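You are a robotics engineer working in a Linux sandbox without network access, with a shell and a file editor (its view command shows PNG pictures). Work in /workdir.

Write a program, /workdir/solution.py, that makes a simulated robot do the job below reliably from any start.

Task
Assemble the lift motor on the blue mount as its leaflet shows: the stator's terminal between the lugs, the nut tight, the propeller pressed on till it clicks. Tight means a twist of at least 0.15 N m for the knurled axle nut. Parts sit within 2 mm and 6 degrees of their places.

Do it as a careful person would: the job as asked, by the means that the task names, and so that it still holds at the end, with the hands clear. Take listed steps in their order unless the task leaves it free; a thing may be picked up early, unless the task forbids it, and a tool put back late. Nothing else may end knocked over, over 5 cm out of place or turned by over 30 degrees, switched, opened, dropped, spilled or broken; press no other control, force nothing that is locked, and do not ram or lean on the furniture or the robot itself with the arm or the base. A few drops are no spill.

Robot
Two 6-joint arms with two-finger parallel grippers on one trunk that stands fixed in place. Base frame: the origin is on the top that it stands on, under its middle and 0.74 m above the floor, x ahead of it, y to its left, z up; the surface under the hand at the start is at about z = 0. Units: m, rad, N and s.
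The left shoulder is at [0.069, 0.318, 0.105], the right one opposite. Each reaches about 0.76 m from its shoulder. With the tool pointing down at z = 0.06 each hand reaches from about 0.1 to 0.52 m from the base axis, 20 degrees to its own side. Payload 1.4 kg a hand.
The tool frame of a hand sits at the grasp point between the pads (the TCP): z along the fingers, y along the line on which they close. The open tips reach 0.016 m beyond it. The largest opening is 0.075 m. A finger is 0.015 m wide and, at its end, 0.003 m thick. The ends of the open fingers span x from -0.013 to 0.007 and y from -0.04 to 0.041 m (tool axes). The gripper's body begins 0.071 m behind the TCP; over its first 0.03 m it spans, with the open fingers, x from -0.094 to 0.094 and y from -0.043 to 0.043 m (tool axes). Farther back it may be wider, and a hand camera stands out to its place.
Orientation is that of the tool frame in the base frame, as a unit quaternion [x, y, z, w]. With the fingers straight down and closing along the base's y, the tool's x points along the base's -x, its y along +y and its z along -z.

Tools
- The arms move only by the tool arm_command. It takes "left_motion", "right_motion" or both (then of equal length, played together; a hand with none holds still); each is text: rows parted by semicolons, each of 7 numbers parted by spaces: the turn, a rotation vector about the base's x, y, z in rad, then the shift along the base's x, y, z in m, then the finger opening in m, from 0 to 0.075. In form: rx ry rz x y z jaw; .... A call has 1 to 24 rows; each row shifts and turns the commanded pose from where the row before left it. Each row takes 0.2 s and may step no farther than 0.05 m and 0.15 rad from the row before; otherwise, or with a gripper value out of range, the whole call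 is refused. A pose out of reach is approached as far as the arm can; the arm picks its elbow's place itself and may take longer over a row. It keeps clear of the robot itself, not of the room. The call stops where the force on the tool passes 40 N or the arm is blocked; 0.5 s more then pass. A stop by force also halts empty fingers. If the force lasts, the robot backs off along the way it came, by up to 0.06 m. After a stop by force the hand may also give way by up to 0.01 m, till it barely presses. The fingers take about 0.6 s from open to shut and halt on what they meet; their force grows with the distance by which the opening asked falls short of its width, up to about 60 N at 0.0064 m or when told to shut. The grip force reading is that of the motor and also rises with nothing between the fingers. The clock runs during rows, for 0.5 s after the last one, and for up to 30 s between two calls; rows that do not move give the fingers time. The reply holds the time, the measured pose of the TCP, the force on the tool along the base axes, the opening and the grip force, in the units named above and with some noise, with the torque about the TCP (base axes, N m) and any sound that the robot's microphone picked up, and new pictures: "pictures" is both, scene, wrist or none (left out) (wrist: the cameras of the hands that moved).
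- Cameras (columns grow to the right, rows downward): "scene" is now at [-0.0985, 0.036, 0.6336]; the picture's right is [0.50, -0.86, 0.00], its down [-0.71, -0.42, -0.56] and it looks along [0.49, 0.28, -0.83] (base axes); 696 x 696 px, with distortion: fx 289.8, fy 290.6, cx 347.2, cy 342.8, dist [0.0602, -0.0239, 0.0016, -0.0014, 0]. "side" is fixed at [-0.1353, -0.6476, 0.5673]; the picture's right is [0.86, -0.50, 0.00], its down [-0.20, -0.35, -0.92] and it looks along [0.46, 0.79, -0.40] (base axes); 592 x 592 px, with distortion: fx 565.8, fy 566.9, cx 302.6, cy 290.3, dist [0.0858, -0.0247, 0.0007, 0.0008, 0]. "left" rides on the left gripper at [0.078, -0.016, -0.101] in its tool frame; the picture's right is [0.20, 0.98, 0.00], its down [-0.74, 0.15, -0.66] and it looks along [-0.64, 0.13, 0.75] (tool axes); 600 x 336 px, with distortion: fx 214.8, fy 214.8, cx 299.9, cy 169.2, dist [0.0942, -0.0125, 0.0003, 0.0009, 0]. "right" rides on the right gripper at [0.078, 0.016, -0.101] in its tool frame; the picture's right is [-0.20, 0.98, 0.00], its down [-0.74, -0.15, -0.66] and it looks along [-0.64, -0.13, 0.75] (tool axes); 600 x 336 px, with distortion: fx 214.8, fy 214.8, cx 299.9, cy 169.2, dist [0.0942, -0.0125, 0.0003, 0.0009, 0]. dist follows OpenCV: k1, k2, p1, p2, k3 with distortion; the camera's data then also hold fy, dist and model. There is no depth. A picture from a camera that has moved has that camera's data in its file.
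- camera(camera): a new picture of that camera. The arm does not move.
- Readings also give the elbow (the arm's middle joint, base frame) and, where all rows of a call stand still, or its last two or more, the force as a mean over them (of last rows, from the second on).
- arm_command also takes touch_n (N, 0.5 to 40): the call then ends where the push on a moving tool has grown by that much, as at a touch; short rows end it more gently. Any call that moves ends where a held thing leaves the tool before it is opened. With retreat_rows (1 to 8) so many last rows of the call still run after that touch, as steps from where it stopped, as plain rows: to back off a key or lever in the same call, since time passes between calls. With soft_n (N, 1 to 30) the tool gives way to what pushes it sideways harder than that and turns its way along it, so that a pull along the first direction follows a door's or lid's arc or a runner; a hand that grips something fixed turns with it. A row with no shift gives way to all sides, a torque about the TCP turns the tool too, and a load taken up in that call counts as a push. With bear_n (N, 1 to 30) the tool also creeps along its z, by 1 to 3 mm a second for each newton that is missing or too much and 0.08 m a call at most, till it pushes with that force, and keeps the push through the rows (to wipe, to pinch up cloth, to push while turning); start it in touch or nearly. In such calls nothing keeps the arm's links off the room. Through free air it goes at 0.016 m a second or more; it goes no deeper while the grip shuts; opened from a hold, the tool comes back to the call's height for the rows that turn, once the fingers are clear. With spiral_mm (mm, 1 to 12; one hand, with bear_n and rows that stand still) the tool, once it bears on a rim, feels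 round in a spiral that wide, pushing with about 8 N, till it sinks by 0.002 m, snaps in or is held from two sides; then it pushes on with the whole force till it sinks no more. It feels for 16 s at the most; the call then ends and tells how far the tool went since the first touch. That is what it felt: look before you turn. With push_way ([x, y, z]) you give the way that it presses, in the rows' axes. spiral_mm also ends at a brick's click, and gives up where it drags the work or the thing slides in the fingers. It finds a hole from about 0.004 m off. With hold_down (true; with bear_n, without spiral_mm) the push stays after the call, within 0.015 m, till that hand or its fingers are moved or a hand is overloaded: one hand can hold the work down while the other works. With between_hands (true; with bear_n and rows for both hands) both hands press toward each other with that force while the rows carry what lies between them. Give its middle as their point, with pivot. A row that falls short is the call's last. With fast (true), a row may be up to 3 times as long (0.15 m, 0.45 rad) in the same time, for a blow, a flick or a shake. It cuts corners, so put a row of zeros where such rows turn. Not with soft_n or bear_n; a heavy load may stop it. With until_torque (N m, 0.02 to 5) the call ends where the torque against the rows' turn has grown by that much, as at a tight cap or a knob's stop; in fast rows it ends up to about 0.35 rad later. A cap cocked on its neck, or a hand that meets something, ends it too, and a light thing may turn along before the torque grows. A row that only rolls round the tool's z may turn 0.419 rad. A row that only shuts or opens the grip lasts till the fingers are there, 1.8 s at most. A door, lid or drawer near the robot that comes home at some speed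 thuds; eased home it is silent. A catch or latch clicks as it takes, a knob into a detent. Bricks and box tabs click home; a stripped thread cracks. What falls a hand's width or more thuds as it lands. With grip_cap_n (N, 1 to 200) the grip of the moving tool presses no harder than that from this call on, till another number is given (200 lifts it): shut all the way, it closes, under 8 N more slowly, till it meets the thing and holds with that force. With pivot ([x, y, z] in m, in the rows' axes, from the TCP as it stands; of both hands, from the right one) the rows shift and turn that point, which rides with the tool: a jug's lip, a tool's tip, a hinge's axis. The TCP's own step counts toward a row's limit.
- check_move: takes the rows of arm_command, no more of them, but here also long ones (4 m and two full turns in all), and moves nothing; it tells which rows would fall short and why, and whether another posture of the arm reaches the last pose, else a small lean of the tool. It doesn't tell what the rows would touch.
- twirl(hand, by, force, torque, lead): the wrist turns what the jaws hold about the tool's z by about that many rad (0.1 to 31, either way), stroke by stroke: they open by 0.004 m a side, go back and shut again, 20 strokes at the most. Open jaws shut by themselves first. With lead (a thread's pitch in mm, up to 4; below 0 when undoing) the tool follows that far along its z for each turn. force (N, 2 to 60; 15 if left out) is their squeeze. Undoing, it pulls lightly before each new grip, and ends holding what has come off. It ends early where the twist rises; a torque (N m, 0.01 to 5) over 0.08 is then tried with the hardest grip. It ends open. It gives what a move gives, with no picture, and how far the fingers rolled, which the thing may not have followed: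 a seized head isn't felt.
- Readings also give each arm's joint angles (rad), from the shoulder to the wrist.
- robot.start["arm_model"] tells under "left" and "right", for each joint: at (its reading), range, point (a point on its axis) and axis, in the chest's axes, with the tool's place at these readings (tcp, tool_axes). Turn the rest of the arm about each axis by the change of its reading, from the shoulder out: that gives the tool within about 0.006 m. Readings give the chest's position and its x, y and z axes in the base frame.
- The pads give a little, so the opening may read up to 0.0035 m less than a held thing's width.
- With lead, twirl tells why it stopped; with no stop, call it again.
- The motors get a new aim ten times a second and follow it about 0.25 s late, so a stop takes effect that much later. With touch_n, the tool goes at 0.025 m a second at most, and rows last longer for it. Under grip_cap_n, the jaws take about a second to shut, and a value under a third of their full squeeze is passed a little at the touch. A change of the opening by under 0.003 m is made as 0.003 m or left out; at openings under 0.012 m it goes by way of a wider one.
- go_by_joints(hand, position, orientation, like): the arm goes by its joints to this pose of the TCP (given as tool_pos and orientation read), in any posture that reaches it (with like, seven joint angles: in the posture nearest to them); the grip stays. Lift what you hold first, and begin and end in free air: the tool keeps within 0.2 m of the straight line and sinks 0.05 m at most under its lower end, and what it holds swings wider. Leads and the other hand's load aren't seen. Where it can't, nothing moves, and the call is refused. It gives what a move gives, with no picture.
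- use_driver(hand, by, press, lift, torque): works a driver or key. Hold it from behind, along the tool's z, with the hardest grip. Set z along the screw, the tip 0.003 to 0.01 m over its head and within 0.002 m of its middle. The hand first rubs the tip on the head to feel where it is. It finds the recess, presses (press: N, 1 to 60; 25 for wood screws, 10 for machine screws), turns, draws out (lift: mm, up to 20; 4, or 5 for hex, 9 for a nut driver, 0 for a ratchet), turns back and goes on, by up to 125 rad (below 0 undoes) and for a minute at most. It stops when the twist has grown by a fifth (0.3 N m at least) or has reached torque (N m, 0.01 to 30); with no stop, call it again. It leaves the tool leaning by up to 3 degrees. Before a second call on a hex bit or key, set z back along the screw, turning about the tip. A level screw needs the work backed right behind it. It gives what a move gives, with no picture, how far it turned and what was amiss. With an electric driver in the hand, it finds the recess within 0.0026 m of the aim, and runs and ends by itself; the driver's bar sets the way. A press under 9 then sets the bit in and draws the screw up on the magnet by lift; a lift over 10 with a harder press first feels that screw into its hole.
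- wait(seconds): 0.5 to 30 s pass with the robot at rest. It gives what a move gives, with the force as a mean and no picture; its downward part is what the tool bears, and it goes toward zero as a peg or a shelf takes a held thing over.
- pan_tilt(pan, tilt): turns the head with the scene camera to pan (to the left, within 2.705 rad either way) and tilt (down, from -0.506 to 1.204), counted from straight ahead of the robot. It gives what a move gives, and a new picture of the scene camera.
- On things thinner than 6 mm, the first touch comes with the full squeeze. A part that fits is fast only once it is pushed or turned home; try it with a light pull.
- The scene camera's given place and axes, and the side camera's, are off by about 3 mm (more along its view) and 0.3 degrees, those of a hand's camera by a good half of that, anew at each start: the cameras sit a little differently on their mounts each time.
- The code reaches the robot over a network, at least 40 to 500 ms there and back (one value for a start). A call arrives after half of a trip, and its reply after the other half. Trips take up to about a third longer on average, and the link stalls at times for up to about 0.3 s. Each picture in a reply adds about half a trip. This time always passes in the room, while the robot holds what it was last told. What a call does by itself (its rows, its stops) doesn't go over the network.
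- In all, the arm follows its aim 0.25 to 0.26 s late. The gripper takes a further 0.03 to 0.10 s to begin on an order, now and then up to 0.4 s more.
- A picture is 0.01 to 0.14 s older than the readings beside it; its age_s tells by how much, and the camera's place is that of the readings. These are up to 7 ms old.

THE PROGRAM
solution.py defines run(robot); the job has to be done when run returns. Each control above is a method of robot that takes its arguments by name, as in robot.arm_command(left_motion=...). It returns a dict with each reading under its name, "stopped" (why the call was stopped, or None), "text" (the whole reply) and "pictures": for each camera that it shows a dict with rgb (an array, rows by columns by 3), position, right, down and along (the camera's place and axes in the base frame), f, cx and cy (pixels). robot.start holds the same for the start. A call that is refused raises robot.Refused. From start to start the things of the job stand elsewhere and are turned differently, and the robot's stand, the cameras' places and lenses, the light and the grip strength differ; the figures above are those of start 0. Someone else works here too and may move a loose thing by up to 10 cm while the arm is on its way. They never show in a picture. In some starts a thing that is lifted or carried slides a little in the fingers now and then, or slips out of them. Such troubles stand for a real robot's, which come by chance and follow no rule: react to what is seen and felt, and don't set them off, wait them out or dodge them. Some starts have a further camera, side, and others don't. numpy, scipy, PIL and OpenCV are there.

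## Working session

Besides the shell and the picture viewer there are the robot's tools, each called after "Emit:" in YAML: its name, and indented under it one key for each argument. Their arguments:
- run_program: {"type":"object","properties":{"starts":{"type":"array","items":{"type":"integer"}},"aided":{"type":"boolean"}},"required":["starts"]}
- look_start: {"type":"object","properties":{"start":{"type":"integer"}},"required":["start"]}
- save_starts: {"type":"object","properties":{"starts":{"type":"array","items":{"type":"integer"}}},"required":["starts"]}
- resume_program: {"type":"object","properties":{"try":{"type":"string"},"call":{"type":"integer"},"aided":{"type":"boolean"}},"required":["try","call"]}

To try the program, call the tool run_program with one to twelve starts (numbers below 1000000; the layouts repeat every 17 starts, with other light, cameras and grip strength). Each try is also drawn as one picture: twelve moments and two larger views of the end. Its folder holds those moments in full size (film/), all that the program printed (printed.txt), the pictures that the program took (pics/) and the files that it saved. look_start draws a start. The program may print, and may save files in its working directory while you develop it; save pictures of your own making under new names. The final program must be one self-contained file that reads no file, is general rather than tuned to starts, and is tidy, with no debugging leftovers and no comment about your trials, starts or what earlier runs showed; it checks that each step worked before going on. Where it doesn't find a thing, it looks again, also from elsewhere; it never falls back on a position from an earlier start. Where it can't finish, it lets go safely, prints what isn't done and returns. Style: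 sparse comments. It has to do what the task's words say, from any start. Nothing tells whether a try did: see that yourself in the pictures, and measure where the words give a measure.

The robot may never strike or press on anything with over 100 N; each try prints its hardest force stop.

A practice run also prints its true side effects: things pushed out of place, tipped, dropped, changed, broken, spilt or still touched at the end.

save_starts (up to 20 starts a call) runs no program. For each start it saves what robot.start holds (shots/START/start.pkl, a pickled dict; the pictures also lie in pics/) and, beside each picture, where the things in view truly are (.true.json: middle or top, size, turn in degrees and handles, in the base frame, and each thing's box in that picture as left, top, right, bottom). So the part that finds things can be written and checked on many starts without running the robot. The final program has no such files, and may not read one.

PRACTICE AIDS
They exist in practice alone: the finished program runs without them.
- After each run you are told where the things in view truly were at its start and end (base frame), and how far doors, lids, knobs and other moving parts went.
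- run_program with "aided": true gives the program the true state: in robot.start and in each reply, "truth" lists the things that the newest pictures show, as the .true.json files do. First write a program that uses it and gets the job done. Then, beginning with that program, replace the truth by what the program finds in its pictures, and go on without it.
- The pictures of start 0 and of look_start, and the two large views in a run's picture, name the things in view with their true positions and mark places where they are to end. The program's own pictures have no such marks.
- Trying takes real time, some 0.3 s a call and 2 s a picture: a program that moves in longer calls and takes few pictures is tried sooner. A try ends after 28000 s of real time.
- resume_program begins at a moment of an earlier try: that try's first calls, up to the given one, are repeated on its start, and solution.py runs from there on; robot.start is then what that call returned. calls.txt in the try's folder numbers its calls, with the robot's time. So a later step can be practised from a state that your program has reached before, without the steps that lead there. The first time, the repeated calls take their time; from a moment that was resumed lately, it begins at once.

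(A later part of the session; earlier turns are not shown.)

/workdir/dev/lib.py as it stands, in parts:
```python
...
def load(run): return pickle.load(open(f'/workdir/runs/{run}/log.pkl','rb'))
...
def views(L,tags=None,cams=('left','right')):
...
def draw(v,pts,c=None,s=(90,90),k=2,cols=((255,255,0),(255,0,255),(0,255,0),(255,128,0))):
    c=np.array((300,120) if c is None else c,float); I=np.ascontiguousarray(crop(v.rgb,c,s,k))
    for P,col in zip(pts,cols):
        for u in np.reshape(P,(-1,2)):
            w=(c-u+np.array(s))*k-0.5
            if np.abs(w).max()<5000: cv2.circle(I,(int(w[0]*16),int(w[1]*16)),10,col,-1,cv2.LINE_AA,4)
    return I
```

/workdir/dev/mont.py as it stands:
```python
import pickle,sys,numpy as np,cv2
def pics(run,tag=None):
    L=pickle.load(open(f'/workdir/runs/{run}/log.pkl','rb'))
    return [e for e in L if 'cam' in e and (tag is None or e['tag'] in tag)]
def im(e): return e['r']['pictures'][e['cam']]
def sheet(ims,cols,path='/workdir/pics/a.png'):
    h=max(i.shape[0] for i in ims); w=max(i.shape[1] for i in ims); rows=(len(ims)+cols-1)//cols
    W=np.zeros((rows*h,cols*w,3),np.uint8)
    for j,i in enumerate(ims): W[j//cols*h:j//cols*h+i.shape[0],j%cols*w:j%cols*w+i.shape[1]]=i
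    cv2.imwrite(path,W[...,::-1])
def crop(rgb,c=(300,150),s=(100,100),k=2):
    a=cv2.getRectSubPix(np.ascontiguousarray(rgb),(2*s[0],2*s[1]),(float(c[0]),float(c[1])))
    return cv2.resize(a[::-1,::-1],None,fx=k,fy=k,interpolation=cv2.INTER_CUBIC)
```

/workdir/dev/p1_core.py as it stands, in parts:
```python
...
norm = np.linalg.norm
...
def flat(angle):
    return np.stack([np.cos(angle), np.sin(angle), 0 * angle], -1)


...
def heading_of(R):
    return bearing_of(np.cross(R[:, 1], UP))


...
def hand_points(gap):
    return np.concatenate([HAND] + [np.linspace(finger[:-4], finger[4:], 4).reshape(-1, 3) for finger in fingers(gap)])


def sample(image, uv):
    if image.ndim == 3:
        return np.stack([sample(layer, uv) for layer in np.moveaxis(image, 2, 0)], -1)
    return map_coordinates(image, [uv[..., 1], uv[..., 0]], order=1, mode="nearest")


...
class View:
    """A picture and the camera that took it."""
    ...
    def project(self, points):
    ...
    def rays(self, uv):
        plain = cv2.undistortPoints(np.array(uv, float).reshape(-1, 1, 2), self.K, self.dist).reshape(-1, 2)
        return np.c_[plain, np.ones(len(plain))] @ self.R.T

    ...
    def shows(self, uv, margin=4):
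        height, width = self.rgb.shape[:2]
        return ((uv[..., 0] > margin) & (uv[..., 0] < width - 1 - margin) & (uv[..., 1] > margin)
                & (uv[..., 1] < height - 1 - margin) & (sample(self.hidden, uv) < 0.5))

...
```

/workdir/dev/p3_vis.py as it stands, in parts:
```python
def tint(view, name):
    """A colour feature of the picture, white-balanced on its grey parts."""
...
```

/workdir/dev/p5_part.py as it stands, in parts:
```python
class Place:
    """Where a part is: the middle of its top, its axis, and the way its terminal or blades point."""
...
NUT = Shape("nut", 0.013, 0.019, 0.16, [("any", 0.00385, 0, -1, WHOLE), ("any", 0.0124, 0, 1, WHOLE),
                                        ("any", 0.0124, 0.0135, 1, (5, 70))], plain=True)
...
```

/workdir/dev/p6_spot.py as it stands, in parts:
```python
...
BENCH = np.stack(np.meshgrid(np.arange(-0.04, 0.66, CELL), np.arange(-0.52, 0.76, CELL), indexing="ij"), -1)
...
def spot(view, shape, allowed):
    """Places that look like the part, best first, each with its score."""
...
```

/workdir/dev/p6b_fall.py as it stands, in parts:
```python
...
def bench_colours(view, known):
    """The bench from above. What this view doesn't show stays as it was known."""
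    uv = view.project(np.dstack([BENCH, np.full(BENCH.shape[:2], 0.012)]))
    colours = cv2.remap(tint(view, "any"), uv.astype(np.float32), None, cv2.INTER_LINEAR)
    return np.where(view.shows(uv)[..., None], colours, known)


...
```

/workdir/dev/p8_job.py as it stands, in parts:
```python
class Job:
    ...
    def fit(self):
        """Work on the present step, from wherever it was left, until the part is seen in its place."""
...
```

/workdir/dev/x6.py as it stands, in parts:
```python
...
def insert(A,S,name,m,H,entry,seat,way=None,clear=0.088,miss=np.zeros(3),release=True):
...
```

```bash
cd /workdir; sed -n '/== bell 0/,/== nut 0/p' runs/027_start62/notes.txt | grep -vE "held|foot|enter" | cut -c1-150 | head -30; sed -n '/== nut 0/,/grip/p' runs/027_start65/notes.txt | grep -vE "held|foot|enter" | cut -c1-150 | head -60
```

```text
162 == bell 0
165 inspect 0.908 0.906 [182.6 89.6 29.9] None T(185 87 z-3-44 t14 y-152.0)
165 plan left 0.120 0.030 0.000 0.000
168 measure 0.906 [184.7 93.3 34.1] [-110.9 -193.0] None T(185 87 z-3-44 t14 y-152.0)
168  miss [1.0 4.1 4.7]
170 measure 0.917 [184.6 93.8 35.0] [-112.3 -196.2] None T(185 87 z-3-44 t14 y-152.0)
170  miss [0.2 -0.9 1.8]
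172 measure 0.854 [184.8 92.4 33.6] [-121.1 -190.9] None T(185 87 z-3-44 t14 y-152.0)
172  miss [2.0 1.6 -12.5]
174 measure 0.896 [184.1 92.3 33.3] [-123.1 -184.9] None T(185 87 z-3-44 t14 y-152.0)
174  miss [1.8 2.2 -11.6]
174 MISHAP the fingers don't get round it
174 == bell 1
178 inspect 0.910 0.938 [183.0 90.2 30.3] None T(185 87 z-3-44 t14 y-152.0)
178 plan left 0.593 0.030 1.000 -0.400
181 measure 0.865 [182.5 93.9 33.5] [-126.7 -176.9] None T(185 87 z-3-44 t14 y-152.0)
181  miss [-0.4 3.0 5.8]
183 measure 0.885 [183.0 94.9 34.0] [-131.1 -181.3] None T(185 87 z-3-44 t14 y-152.0)
183  miss [-0.6 -0.3 0.3]
185 measure 0.885 [184.1 94.2 34.4] [-126.2 -190.8] None T(185 87 z-3-44 t14 y-152.0)
185  miss [2.5 -3.0 2.5]
187 measure 0.885 [183.9 93.4 34.7] [-126.0 -186.9] None T(185 87 z-3-44 t14 y-152.0)
187  miss [-0.9 0.2 -0.8]
188 grip 0.057
204  lower [0.7 -0.8 35.2] [2.6 1.4 0.6]
208 axle 0.548 [0.1 -0.2 62.7] None T(267 349 z36-65 t0 y-157.0)
208 axle 0.365 [-0.0 -0.1 63.9] None T(267 349 z36-65 t0 y-157.0)
208 axle 0.055 [-0.0 0.0 79.3] None T(267 349 z36-65 t0 y-157.0)
208 == nut 0
224 == nut 0
227 inspect 0.685 0.257 [341.0 -120.7 25.2] None T(348 -116 z8-27 t0 y61.0)
246 MISHAP it isn't in sight
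246 == nut 1
250 inspect 0.613 0.529 [341.6 -120.1 24.7] None T(348 -116 z8-27 t0 y61.0)
254 tri 3 [341.9 -119.2 23.2]
254 plan right 1.095 0.250 0.200 0.400
257 measure 0.000 [341.9 -119.2 23.2] [0.0 0.0] None T(298 -68 z8-27 t0 y56.0)
257 MISHAP it isn't where it was
257 == nut 2
261 inspect 0.733 0.286 [290.4 -73.4 24.9] None T(298 -68 z8-27 t0 y56.0)
265 tri 3 [294.3 -69.3 10.5]
265 plan right 1.357 0.250 -0.400 0.400
268 measure 0.214 [305.1 -70.3 10.5] [0.1 0.1] None T(298 -68 z8-27 t0 y56.0)
268 MISHAP it isn't where it was
268 == nut 3
278 lies 0.691 [292.0 -72.7 14.0] 0.000 0.000 T(298 -68 z8-27 t0 y56.0)
280 inspect 0.619 0.429 [291.5 -73.5 24.9] None T(298 -68 z8-27 t0 y56.0)
284 tri 3 [292.5 -73.0 23.6]
284 plan right 1.574 0.350 -0.600 0.000
287 measure 0.400 [291.2 -72.3 23.6] [-0.2 -0.1] None T(298 -68 z8-27 t0 y56.0)
287  miss [-0.8 1.0 0.7]
289 measure 0.514 [291.4 -72.1 23.6] [0.4 0.5] None T(298 -68 z8-27 t0 y56.0)
289  miss [0.7 0.3 -0.4]
290 grip 0.025
```

```bash
cd /workdir; cat > /tmp/m3.py <<'E'
import sys,glob; sys.path.insert(0,'/workdir/dev')
from lib import *
ims=[]
L=load('027_start65'); arms,V=views(L)
for v in V:
    if 226<=v.i<=290 and ('inspect' in v.tag or 'measure' in v.tag):
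        T=[t for t in v.e['r']['truth'] if 'axle nut' in t['name']]
        if not T: continue
        top=np.r_[T[0]['centre'][:2],0.027]+[-0.006,-0.004,-0.003]
        f,share=NUT.fit(v,Place(top),[0.01,0.01,0.003],0.01,12)
        rows,r=v.debug[:2]; print(v.i,v.tag,share,f.top*1000)
        ims.append(draw(v,[rows[np.abs(r)<0.6,3:5],rows[np.abs(r)>=0.6,3:5]],c=v.project(top),s=(30,30),k=5))
sheet(ims,6)
L=load('027_start62'); arms,V=views(L)
sheet([draw(v,[],c=(300,150),s=(200,150),k=1.5) for v in V if v.i in (170,172,174,185)],2,'/workdir/pics/b.png')
E
python /tmp/m3.py; sed -n '/== bell 0/,/== nut 0/p' runs/027_start62/notes.txt | grep '!'
```

```text
227 nut:hover<inspect<find<<module><_run_code 0.2714285714285714 [ 342.574 -120.423   23.71 ]
250 nut:hover<inspect<find<<module><_run_code 0.5285714285714286 [ 341.942 -119.213   23.82 ]
252 nut:rolled<triangulate<inspect<find<<module> 0.2857142857142857 [ 341.326 -119.548   23.718]
254 nut:rolled<triangulate<inspect<find<<module> 0.2857142857142857 [ 341.945 -118.789   24.044]
257 nut:measure<settle<straddle<take<<module> 0.32857142857142857 [290.842 -69.86   22.341]
261 nut:hover<inspect<find<<module><_run_code 0.3 [290.774 -72.46   23.826]
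263 nut:rolled<triangulate<inspect<find<<module> 0.34285714285714286 [289.553 -72.493  24.658]
265 nut:rolled<triangulate<inspect<find<<module> 0.4230769230769231 [298.523 -82.955  23.308]
268 nut:measure<settle<straddle<take<<module> 0.5 [292.401 -72.428  23.065]
280 nut:hover<inspect<find<<module><_run_code 0.42857142857142855 [292.156 -72.55   23.674]
282 nut:rolled<triangulate<inspect<find<<module> 0.4142857142857143 [291.726 -73.679  24.219]
284 nut:rolled<triangulate<inspect<find<<module> 0.3 [293.243 -71.925  24.084]
287 nut:measure<settle<straddle<take<<module> 0.44285714285714284 [292.763 -72.063  22.62 ]
289 nut:measure<settle<straddle<take<<module> 0.5571428571428572 [292.838 -71.903  22.773]
```

View /workdir/pics/a.png

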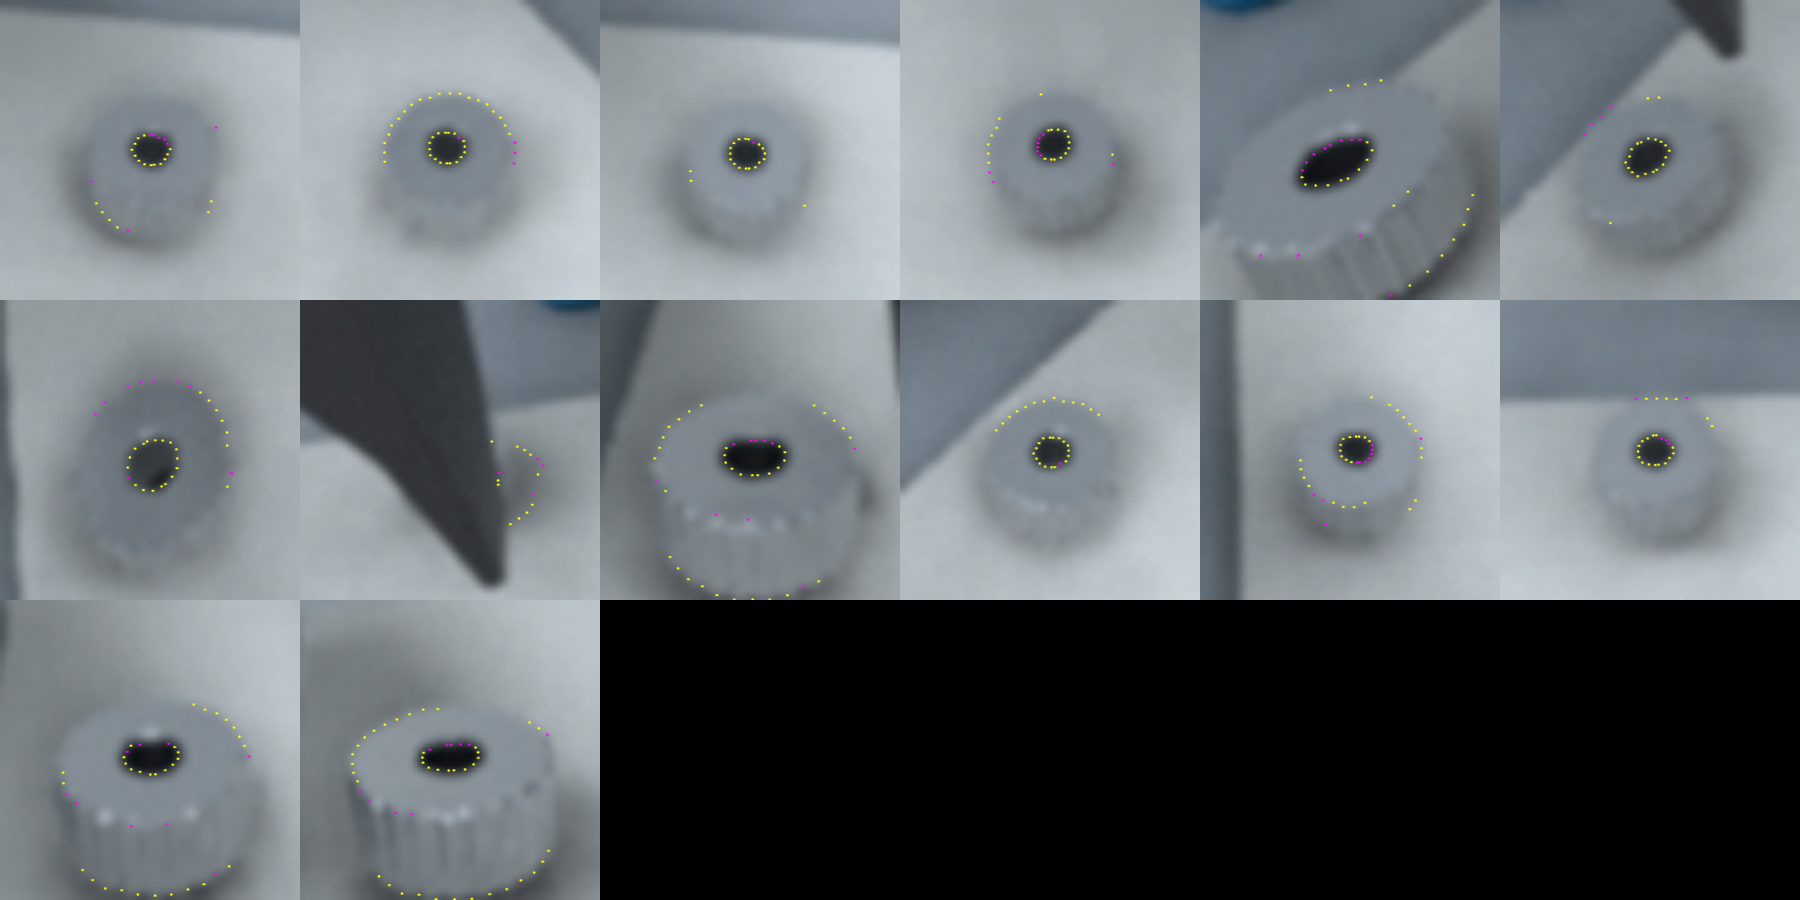

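View /workdir/pics/b.png

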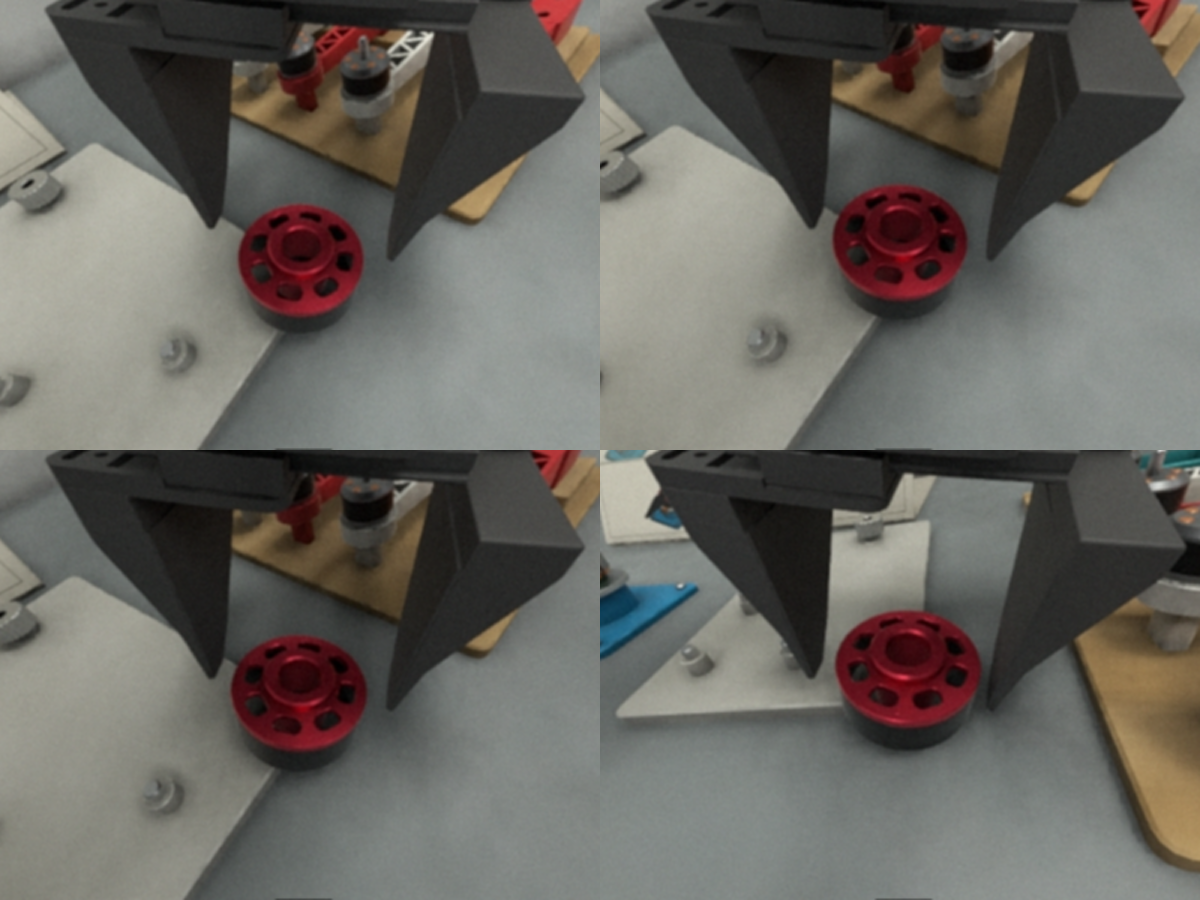

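```bash
cd /workdir; cat > /tmp/m4.py <<'E'
import sys,glob; sys.path.insert(0,'/workdir/dev')
from lib import *
ims=[]
for run in ('027_start62','027_start60','027_start55','027_start64','027_start58','027_start65'):
    L=load(run); arms,V=views(L,cams=('scene',))
    if run.endswith('62'):
        for t in V[0].e['r']['truth']: print(t['name'],t['centre'],t.get('size'),t['foot_top_z'])
    B=np.full((*BENCH.shape[:2],3),np.nan,np.float32)
    B=bench_colours(V[0],B)
    rgb=np.nan_to_num(np.exp(B*1.7)-0.2)
    I=np.clip(rgb*130,0,255).astype(np.uint8)[::-1,::-1]
    ims.append(np.ascontiguousarray(I))
sheet(ims,3)
E
python /tmp/m4.py
```

```text
ball bearing [0.199, 0.206, 0.022] [0.022, 0.022, 0.007] [0.018, 0.025]
ball bearing [0.259, 0.211, 0.022] [0.022, 0.022, 0.007] [0.018, 0.025]
brass bearing spacer [0.204, 0.151, 0.023] [0.014, 0.014, 0.01] [0.018, 0.028]
copper-wound stator [0.282, 0.136, 0.019] [0.05, 0.066, 0.022] [0.008, 0.03]
rotor bell [0.185, 0.086, 0.021] [0.058, 0.058, 0.028] [-0.003, 0.044]
knurled axle nut [0.38, 0.154, 0.018] [0.026, 0.026, 0.019] [0.008, 0.027]
spinner propeller [0.26, 0.468, 0.02] [0.038, 0.28, 0.04] [0.0, 0.04]
lift motor leaflet [0.542, 0.33, 0.133] [0.42, 0.193, 0.265] [0.0, 0.265]
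quadcopter leaflet [0.546, -0.37, 0.133] [0.42, 0.193, 0.265] [0.0, 0.265]
quadcopter hub plate [0.275, -0.37, 0.024] [0.119, 0.205, 0.047] [0.0, 0.047]
motor parts board [0.293, 0.169, 0.012] [0.15, 0.24, 0.024] [0.0, 0.024]
top plate [0.412, -0.07, 0.023] [0.092, 0.136, 0.014] [0.016, 0.03]
white motor arm [0.33, -0.07, 0.039] [0.136, 0.032, 0.062] [0.008, 0.07]
arm board [0.297, -0.07, 0.009] [0.17, 0.33, 0.018] [0.0, 0.019]
red motor arm [0.274, -0.07, 0.039] [0.136, 0.032, 0.062] [0.008, 0.07]
white motor arm [0.218, -0.07, 0.039] [0.136, 0.032, 0.062] [0.008, 0.07]
```

View /workdir/pics/a.png

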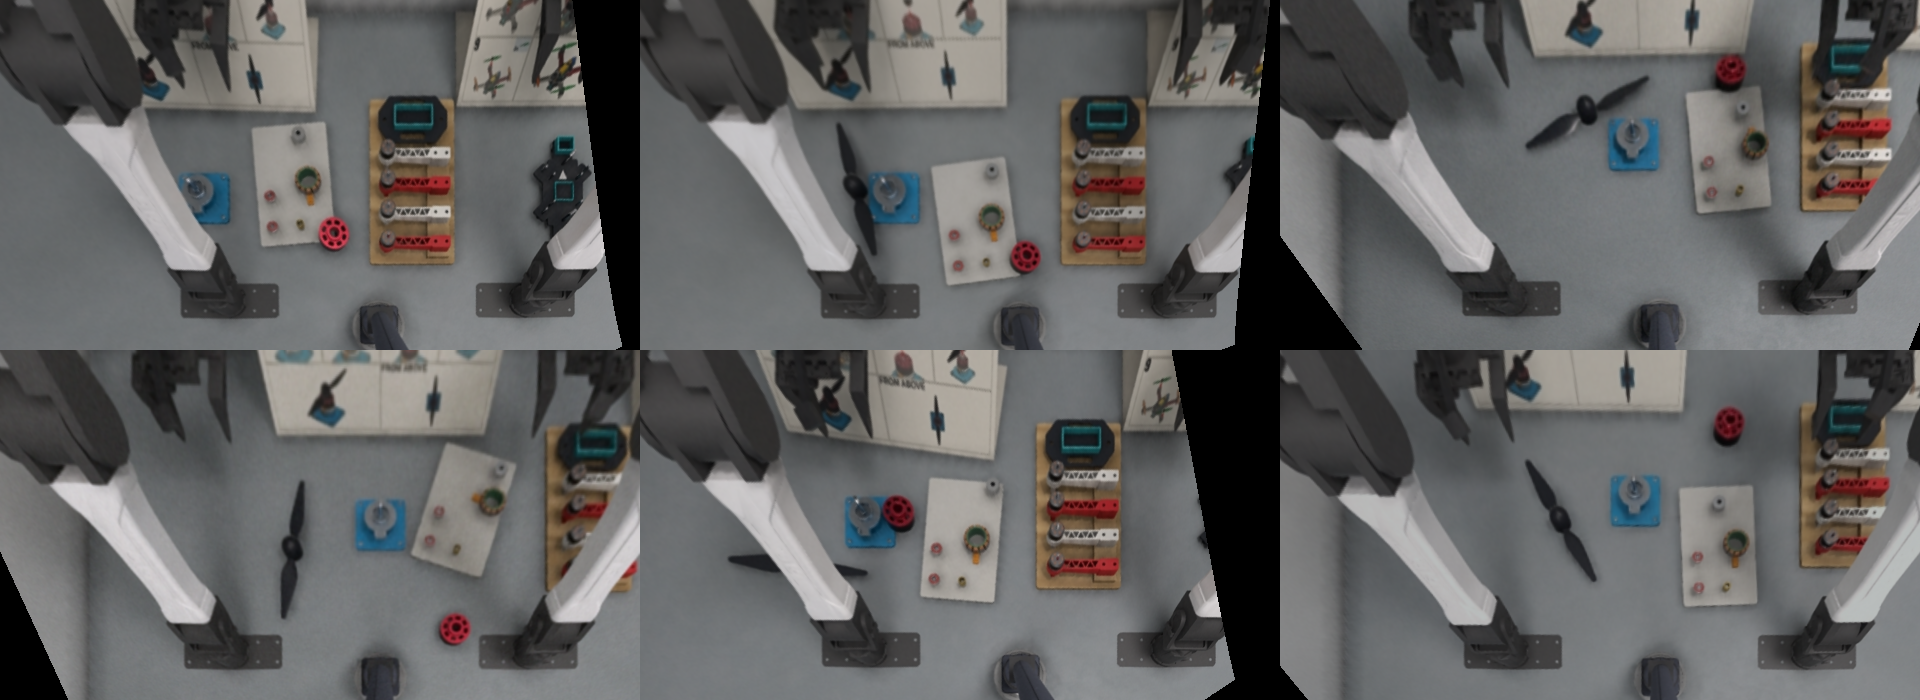

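```bash
cd /workdir; cat > /tmp/m5.py <<'E'
import sys,glob; sys.path.insert(0,'/workdir/dev')
from lib import *
run=sys.argv[1]; a,b=int(sys.argv[2]),int(sys.argv[3]); s=sys.argv[4]
L=load(run)
for i in range(a,b):
    e=L[i]; r=e['r']
    if e['call']=='arm_command' and s+'_motion' in e['kw']:
        R=Rotation.from_quat(r[s+'_orientation']).as_matrix()
        T=[t['centre'] for t in r.get('truth',[]) if 'arm board' in t['name']]
        print(i,e['tag'][:34],np.array(r[s+'_tool_pos'])*1000,R[:,2],round(heading_of(R),2),r[s+'_ft_force'],r[s+'_moment'],r['stopped'])
    elif 'cam' in e: print(i,e['cam'],[t['centre'] for t in r.get('truth',[]) if 'arm board' in t['name']])
E
python /tmp/m5.py 027_start62 165 178 left; python - <<'E'
import sys; sys.path.insert(0,'/workdir/dev')
from lib import *
L=load('027_start60'); last=None
for i,e in enumerate(L):
    T=[t['centre'] for t in e['r'].get('truth',[]) if 'arm board' in t['name']]
    if T and T!=last and ('cam' in e or i==0): print(i,e.get('tag'),T); last=T
E
```

```text
165 left [[0.297, -0.07, 0.009]]
166 bell:travel<straddle<take [177.6  77.7 108.8] [ 0.079  0.147 -0.986] -1.0 [-0.8, 4.0, -1.7] [-0.05, 0.02, -0.02] None
167 bell:travel<straddle<take [177.7  80.7  52.2] [ 0.079  0.161 -0.984] -0.98 [-0.8, -0.4, 1.0] [-0.01, 0.06, -0.03] None
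168 left [[0.297, -0.07, 0.009]]
169 bell:nudge<settle<straddle<take [178.1  86.   55.8] [ 0.085  0.178 -0.98 ] -0.99 [0.8, -2.8, -0.9] [-0.09, 0.06, 0.02] None
170 left [[0.297, -0.07, 0.009]]
171 bell:straddle<take [179.9  87.6  40.7] [ 0.065  0.166 -0.984] -1.0 [-0.3, 0.3, 11.0] [-1.18, 0.17, -0.02] None
172 left [[0.297, -0.07, 0.009]]
173 bell:settle<straddle<take [179.5  86.5  39.5] [ 0.07   0.155 -0.985] -1.0 [0.0, 1.3, 13.8] [-1.35, 0.19, -0.13] None
174 left [[0.297, -0.07, 0.009]]
175 bell:relax<recover<<module><_run_c [180.   87.1  40.5] [ 0.069  0.153 -0.986] -1.0 [-0.4, -0.1, 4.3] [-0.49, 0.07, 0.0] None
176 bell:rise<recover<<module> [181.5  85.9 107. ] [ 0.07   0.15  -0.986] -1.0 [-0.4, -0.2, -2.5] [-0.04, 0.04, 0.01] None
177 bell:travel<hover<inspect<find [173.2 116.1 109.3] [-0.024 -0.03  -0.999] -1.17 [1.1, -2.8, 1.1] [0.02, -0.04, 0.03] None
0 None [[0.297, -0.17, 0.009]]
139 stator:hover<stand_up<find<<module><_run_code [[0.297, -0.171, 0.009]]
```

```bash
cd /workdir; cat > /tmp/m6.py <<'E'
import sys,glob; sys.path.insert(0,'/workdir/dev')
from lib import *
ims=[]
for run in ('027_start55','027_start57','027_start62','027_start58','027_start56','027_start61'):
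    L=load(run); st=L[0]['r']
    for cam in ('side','scene'):
        if cam not in st['pictures']: continue
        v=View(st['pictures'][cam])
        for s in ('right',):
            p=np.array(st[s+'_tool_pos']); R=Rotation.from_quat(st[s+'_orientation']).as_matrix()
            c=v.project(p-R[:,2]*0.05)
            if not v.shows(c): continue
            h=130 if cam=='side' else 65
            I=draw(v,[v.project(p+hand_points(0.075)@R.T)],c=c,s=(h,h),k=260/h)[::-1,::-1]
            ims.append(np.ascontiguousarray(np.clip(I.astype(float)**0.6*9.5,0,255).astype(np.uint8)))
sheet(ims[:6],3)
E
python /tmp/m6.py
```

```text
Traceback (most recent call last):
  File "/tmp/m6.py", line 12, in <module>
    if not v.shows(c): continue
           ~~~~~~~^^^
  File "<string>", line 173, in shows
  File "<string>", line 77, in sample
RuntimeError: input and output rank must be > 0
```

View /workdir/pics/a.png

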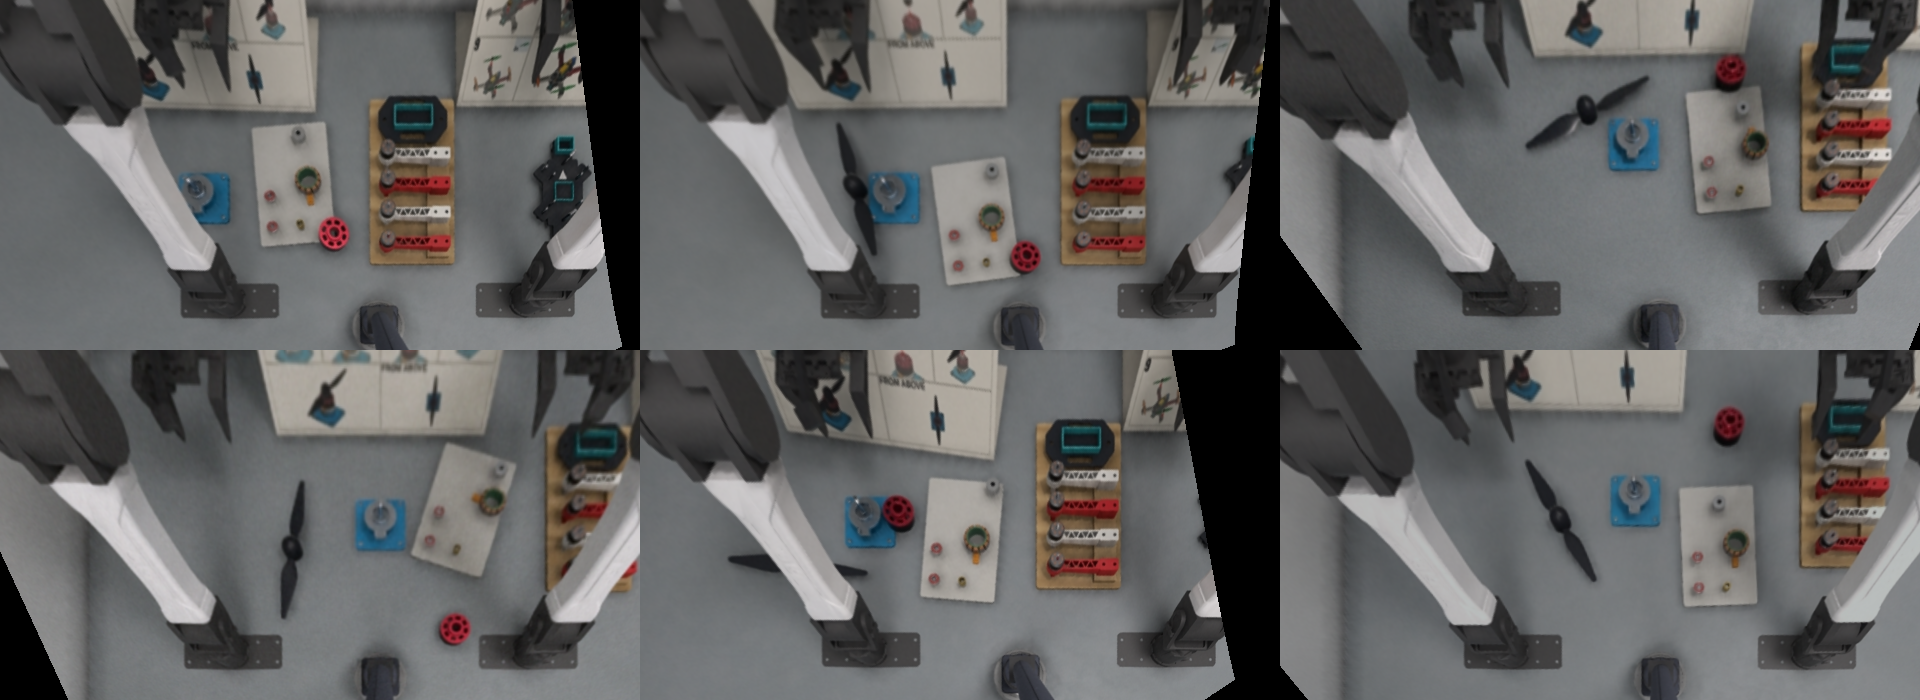

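```bash
cd /workdir; sed -i 's/v.shows(c)/v.shows(c[None])[0]/' /tmp/m6.py; python /tmp/m6.py
```

```text
(no output)
```

View /workdir/pics/a.png

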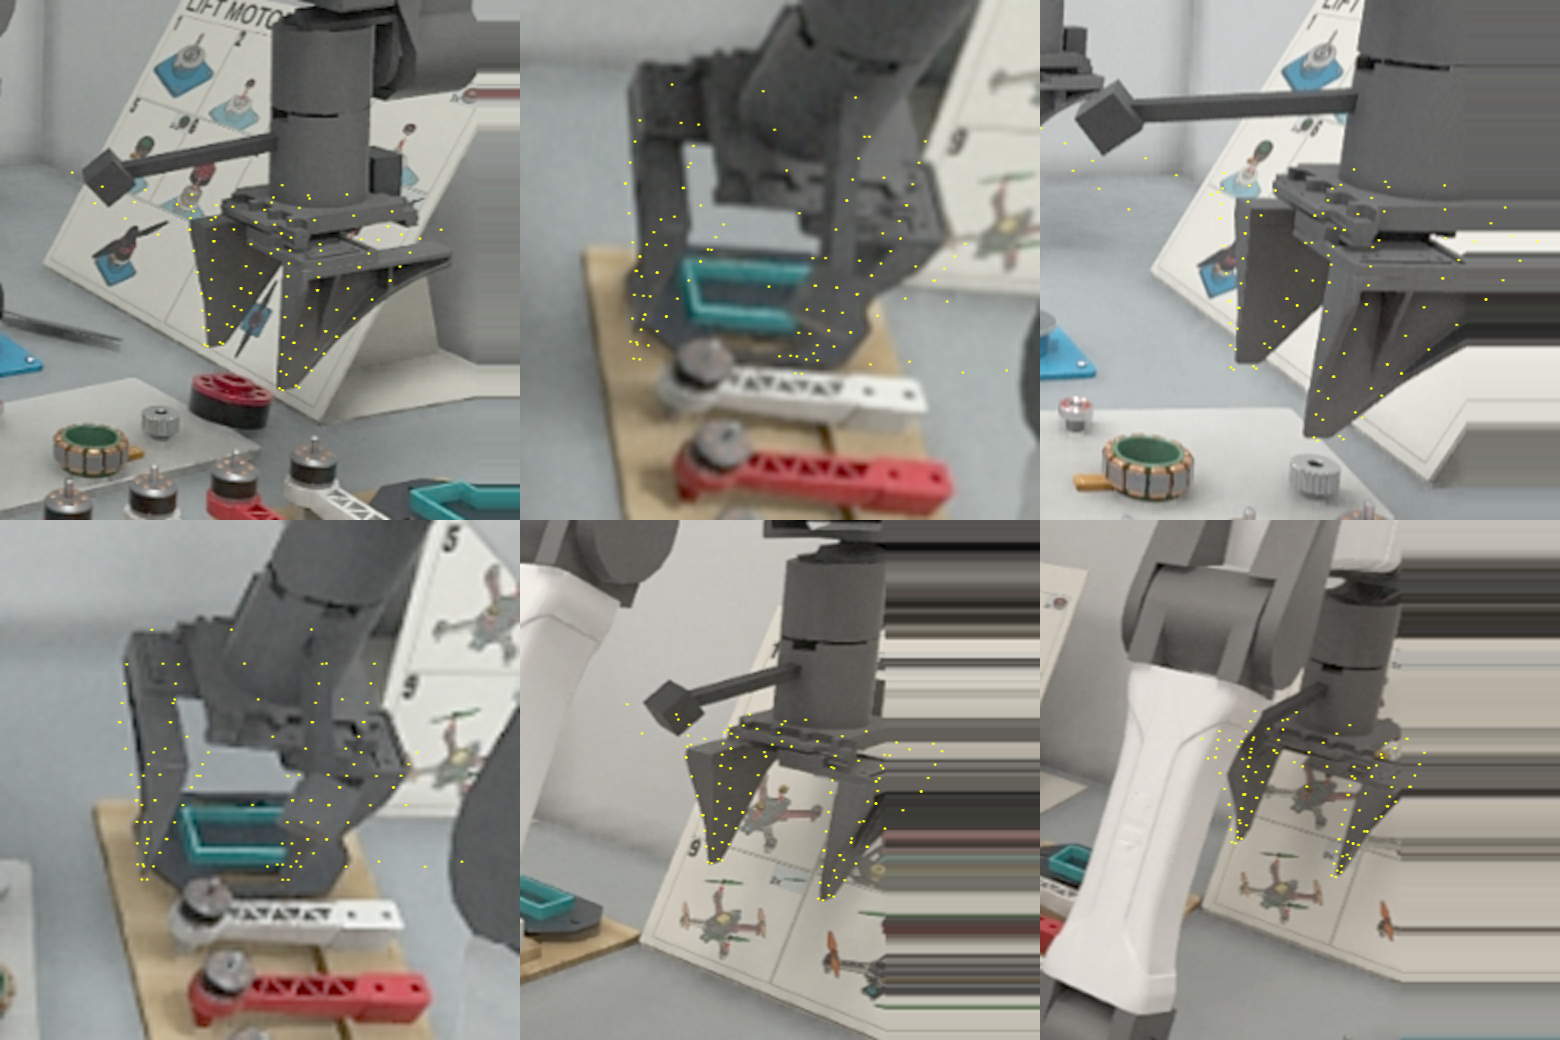

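```bash
cd /workdir; cat > /tmp/m7.py <<'E'
import sys,glob; sys.path.insert(0,'/workdir/dev')
from lib import *
L=load('027_start55'); st=L[0]['r']; v=View(st['pictures']['side']); s='right'
p=np.array(st[s+'_tool_pos']); R=Rotation.from_quat(st[s+'_orientation']).as_matrix(); c=v.project(p-R[:,2]*0.05)
for name,px in (('far corner',(449,259)),('far top',(447,244)),('mid',(385,283)),('knee',(335,340)),('tip',(298,388)),('tipnear',(280,386)),('near corner',(300,272))):
    uv=c+(np.array(px)-260)/2; ray=R.T@v.rays(uv)[0]; o=R.T@(v.t-p)
    print(name,[np.round((o+ray*(y-o[1])/ray[1])*1000) for y in (-0.039,-0.05,-0.065)])
E
python /tmp/m7.py
```

```text
far corner [array([-106.,  -39.,  -51.]), array([-96., -50., -55.]), array([-82., -65., -61.])]
far top [array([-103.,  -39.,  -60.]), array([-93., -50., -64.]), array([-79., -65., -70.])]
mid [array([-60., -39., -41.]), array([-51., -50., -45.]), array([-38., -65., -51.])]
knee [array([-28., -39.,  -9.]), array([-19., -50., -14.]), array([ -7., -65., -21.])]
tip [array([ -4., -39.,  17.]), array([  4., -50.,  12.]), array([ 16., -65.,   5.])]
tipnear [array([  8., -39.,  14.]), array([ 17., -50.,   9.]), array([ 28., -65.,   2.])]
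near corner [array([  1., -39., -54.]), array([  9., -50., -58.]), array([ 21., -65., -64.])]
```

```bash
cd /workdir; cat > /tmp/m8.py <<'E'
import sys,glob; sys.path.insert(0,'/workdir/dev')
from lib import *
def bore(view,top):
    light=tint(view,'light'); ring=flat(np.linspace(0,6,12))
    inner=sample(light,view.project(top+ring*0.0015)).mean(); outer=sample(light,view.project(top+ring*0.008))
    return inner/np.percentile(outer,20)
rng=np.random.default_rng(0); neg=[]
for d in sorted(glob.glob('/workdir/runs/027*')+glob.glob('/workdir/runs/021*')+glob.glob('/workdir/runs/019*')+glob.glob('/workdir/runs/02[56]*')):
    run=d.split('/')[-1]; L=load(run); arms,V=views(L,tags=('nut:hover<insp','nut:rolled<tri','nut:measure<settle<straddle<take')); out=[]
    for v in V:
        T=[t for t in v.e['r']['truth'] if 'axle nut' in t['name']]
        if not T or T[0]['tilt']>5 or T[0]['centre'][2]>0.04: continue
        top=np.r_[T[0]['centre'][:2],T[0]['foot_top_z'][1]]
        c=[pl for s,pl in spot(v,NUT,norm(BENCH-top[:2],axis=-1)<0.018)]
        f,share=NUT.fit(v,c[0] if c and 'hover' in v.tag else Place(top),[0.01,0.01,0.003],0.01,22 if 'measure' in v.tag else 14)
        out.append('%d/%d'%(share*100,bore(v,f.top)*100))
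        for k in range(2):
            g=top+flat(rng.uniform(0,7))*rng.uniform(0.045,0.07)
            f,share=NUT.fit(v,Place(g),[0.01,0.01,0.003],0.01,14); neg.append((share,bore(v,f.top)))
    print(run,' '.join(out[:14]))
neg=np.array(neg); print(len(neg),[(t,(neg[:,0]>t).mean().round(2),((neg[:,0]>t)&(neg[:,1]<0.6)).mean().round(3)) for t in (0.15,0.2,0.28,0.35)])
E
python /tmp/m8.py
```

```text
019_start20 32/26 40/18 51/16
019_start23 44/13 54/12
019_start26 67/58 74/52 64/58
019_start27 42/17 41/14 41/13
019_start29 
019_start30 
021_start17 71/61 60/62
021_start19 
021_start21 48/17 42/14
021_start22 68/54 75/57
021_start25 55/17 48/15 51/12
021_start28 78/71 74/75 77/64 67/64
021_start30 82/52 67/50 64/50
021_start31 38/19 57/13
021_start32 45/17 47/19 57/19 52/19 40/15
021_start33 77/64 64/64
025_start51 31/27 45/28 50/27 77/58 78/61 71/64 67/63
025_start52 60/26 62/20 58/31 51/14 53/66 62/31 57/24 52/30 52/17 54/12 40/18 70/19 74/14 58/11
026_start53 54/22 37/25 88/16 67/47 71/52 68/58 58/14 60/10 55/13 47/26 60/29 48/24 52/13 60/11
026_start54 42/21 60/22 25/23 31/16 40/19 38/20 52/15 44/17 70/8 77/11 71/19 48/20 44/21 65/12
027_start55 58/28 61/21 57/40 57/16 57/15 61/12 55/13
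027_start56 64/24 67/26 82/14 55/47 51/51 54/47 60/49
027_start57 41/28 62/23 47/33 45/18 42/16 55/13 42/13
027_start58 60/22 58/23 77/25 47/59 55/69 45/69 50/63
027_start59 34/23 57/22 45/26 34/19 52/13
027_start60 58/27 28/24 85/17 67/61 72/67
027_start61 47/22 60/20 54/26 47/19 58/14 68/18
027_start62 60/25 54/29 74/25 77/71 77/63 75/63 71/16 65/15 65/17 71/23 57/30 48/20 50/18
027_start63 57/29 77/23 47/31 61/17 52/16 67/17 57/15 47/16
027_start64 30/28 62/23 45/28 75/47 71/47
027_start65 27/32 52/35 27/30 30/28 28/17 27/29 40/50 46/119 44/21 41/35 41/29 31/32 41/17 41/15
027_start66 50/20 67/17 52/22 40/15 40/21
372 [(0.15, np.float64(0.19), np.float64(0.0)), (0.2, np.float64(0.09), np.float64(0.0)), (0.28, np.float64(0.03), np.float64(0.0)), (0.35, np.float64(0.02), np.float64(0.0))]
```

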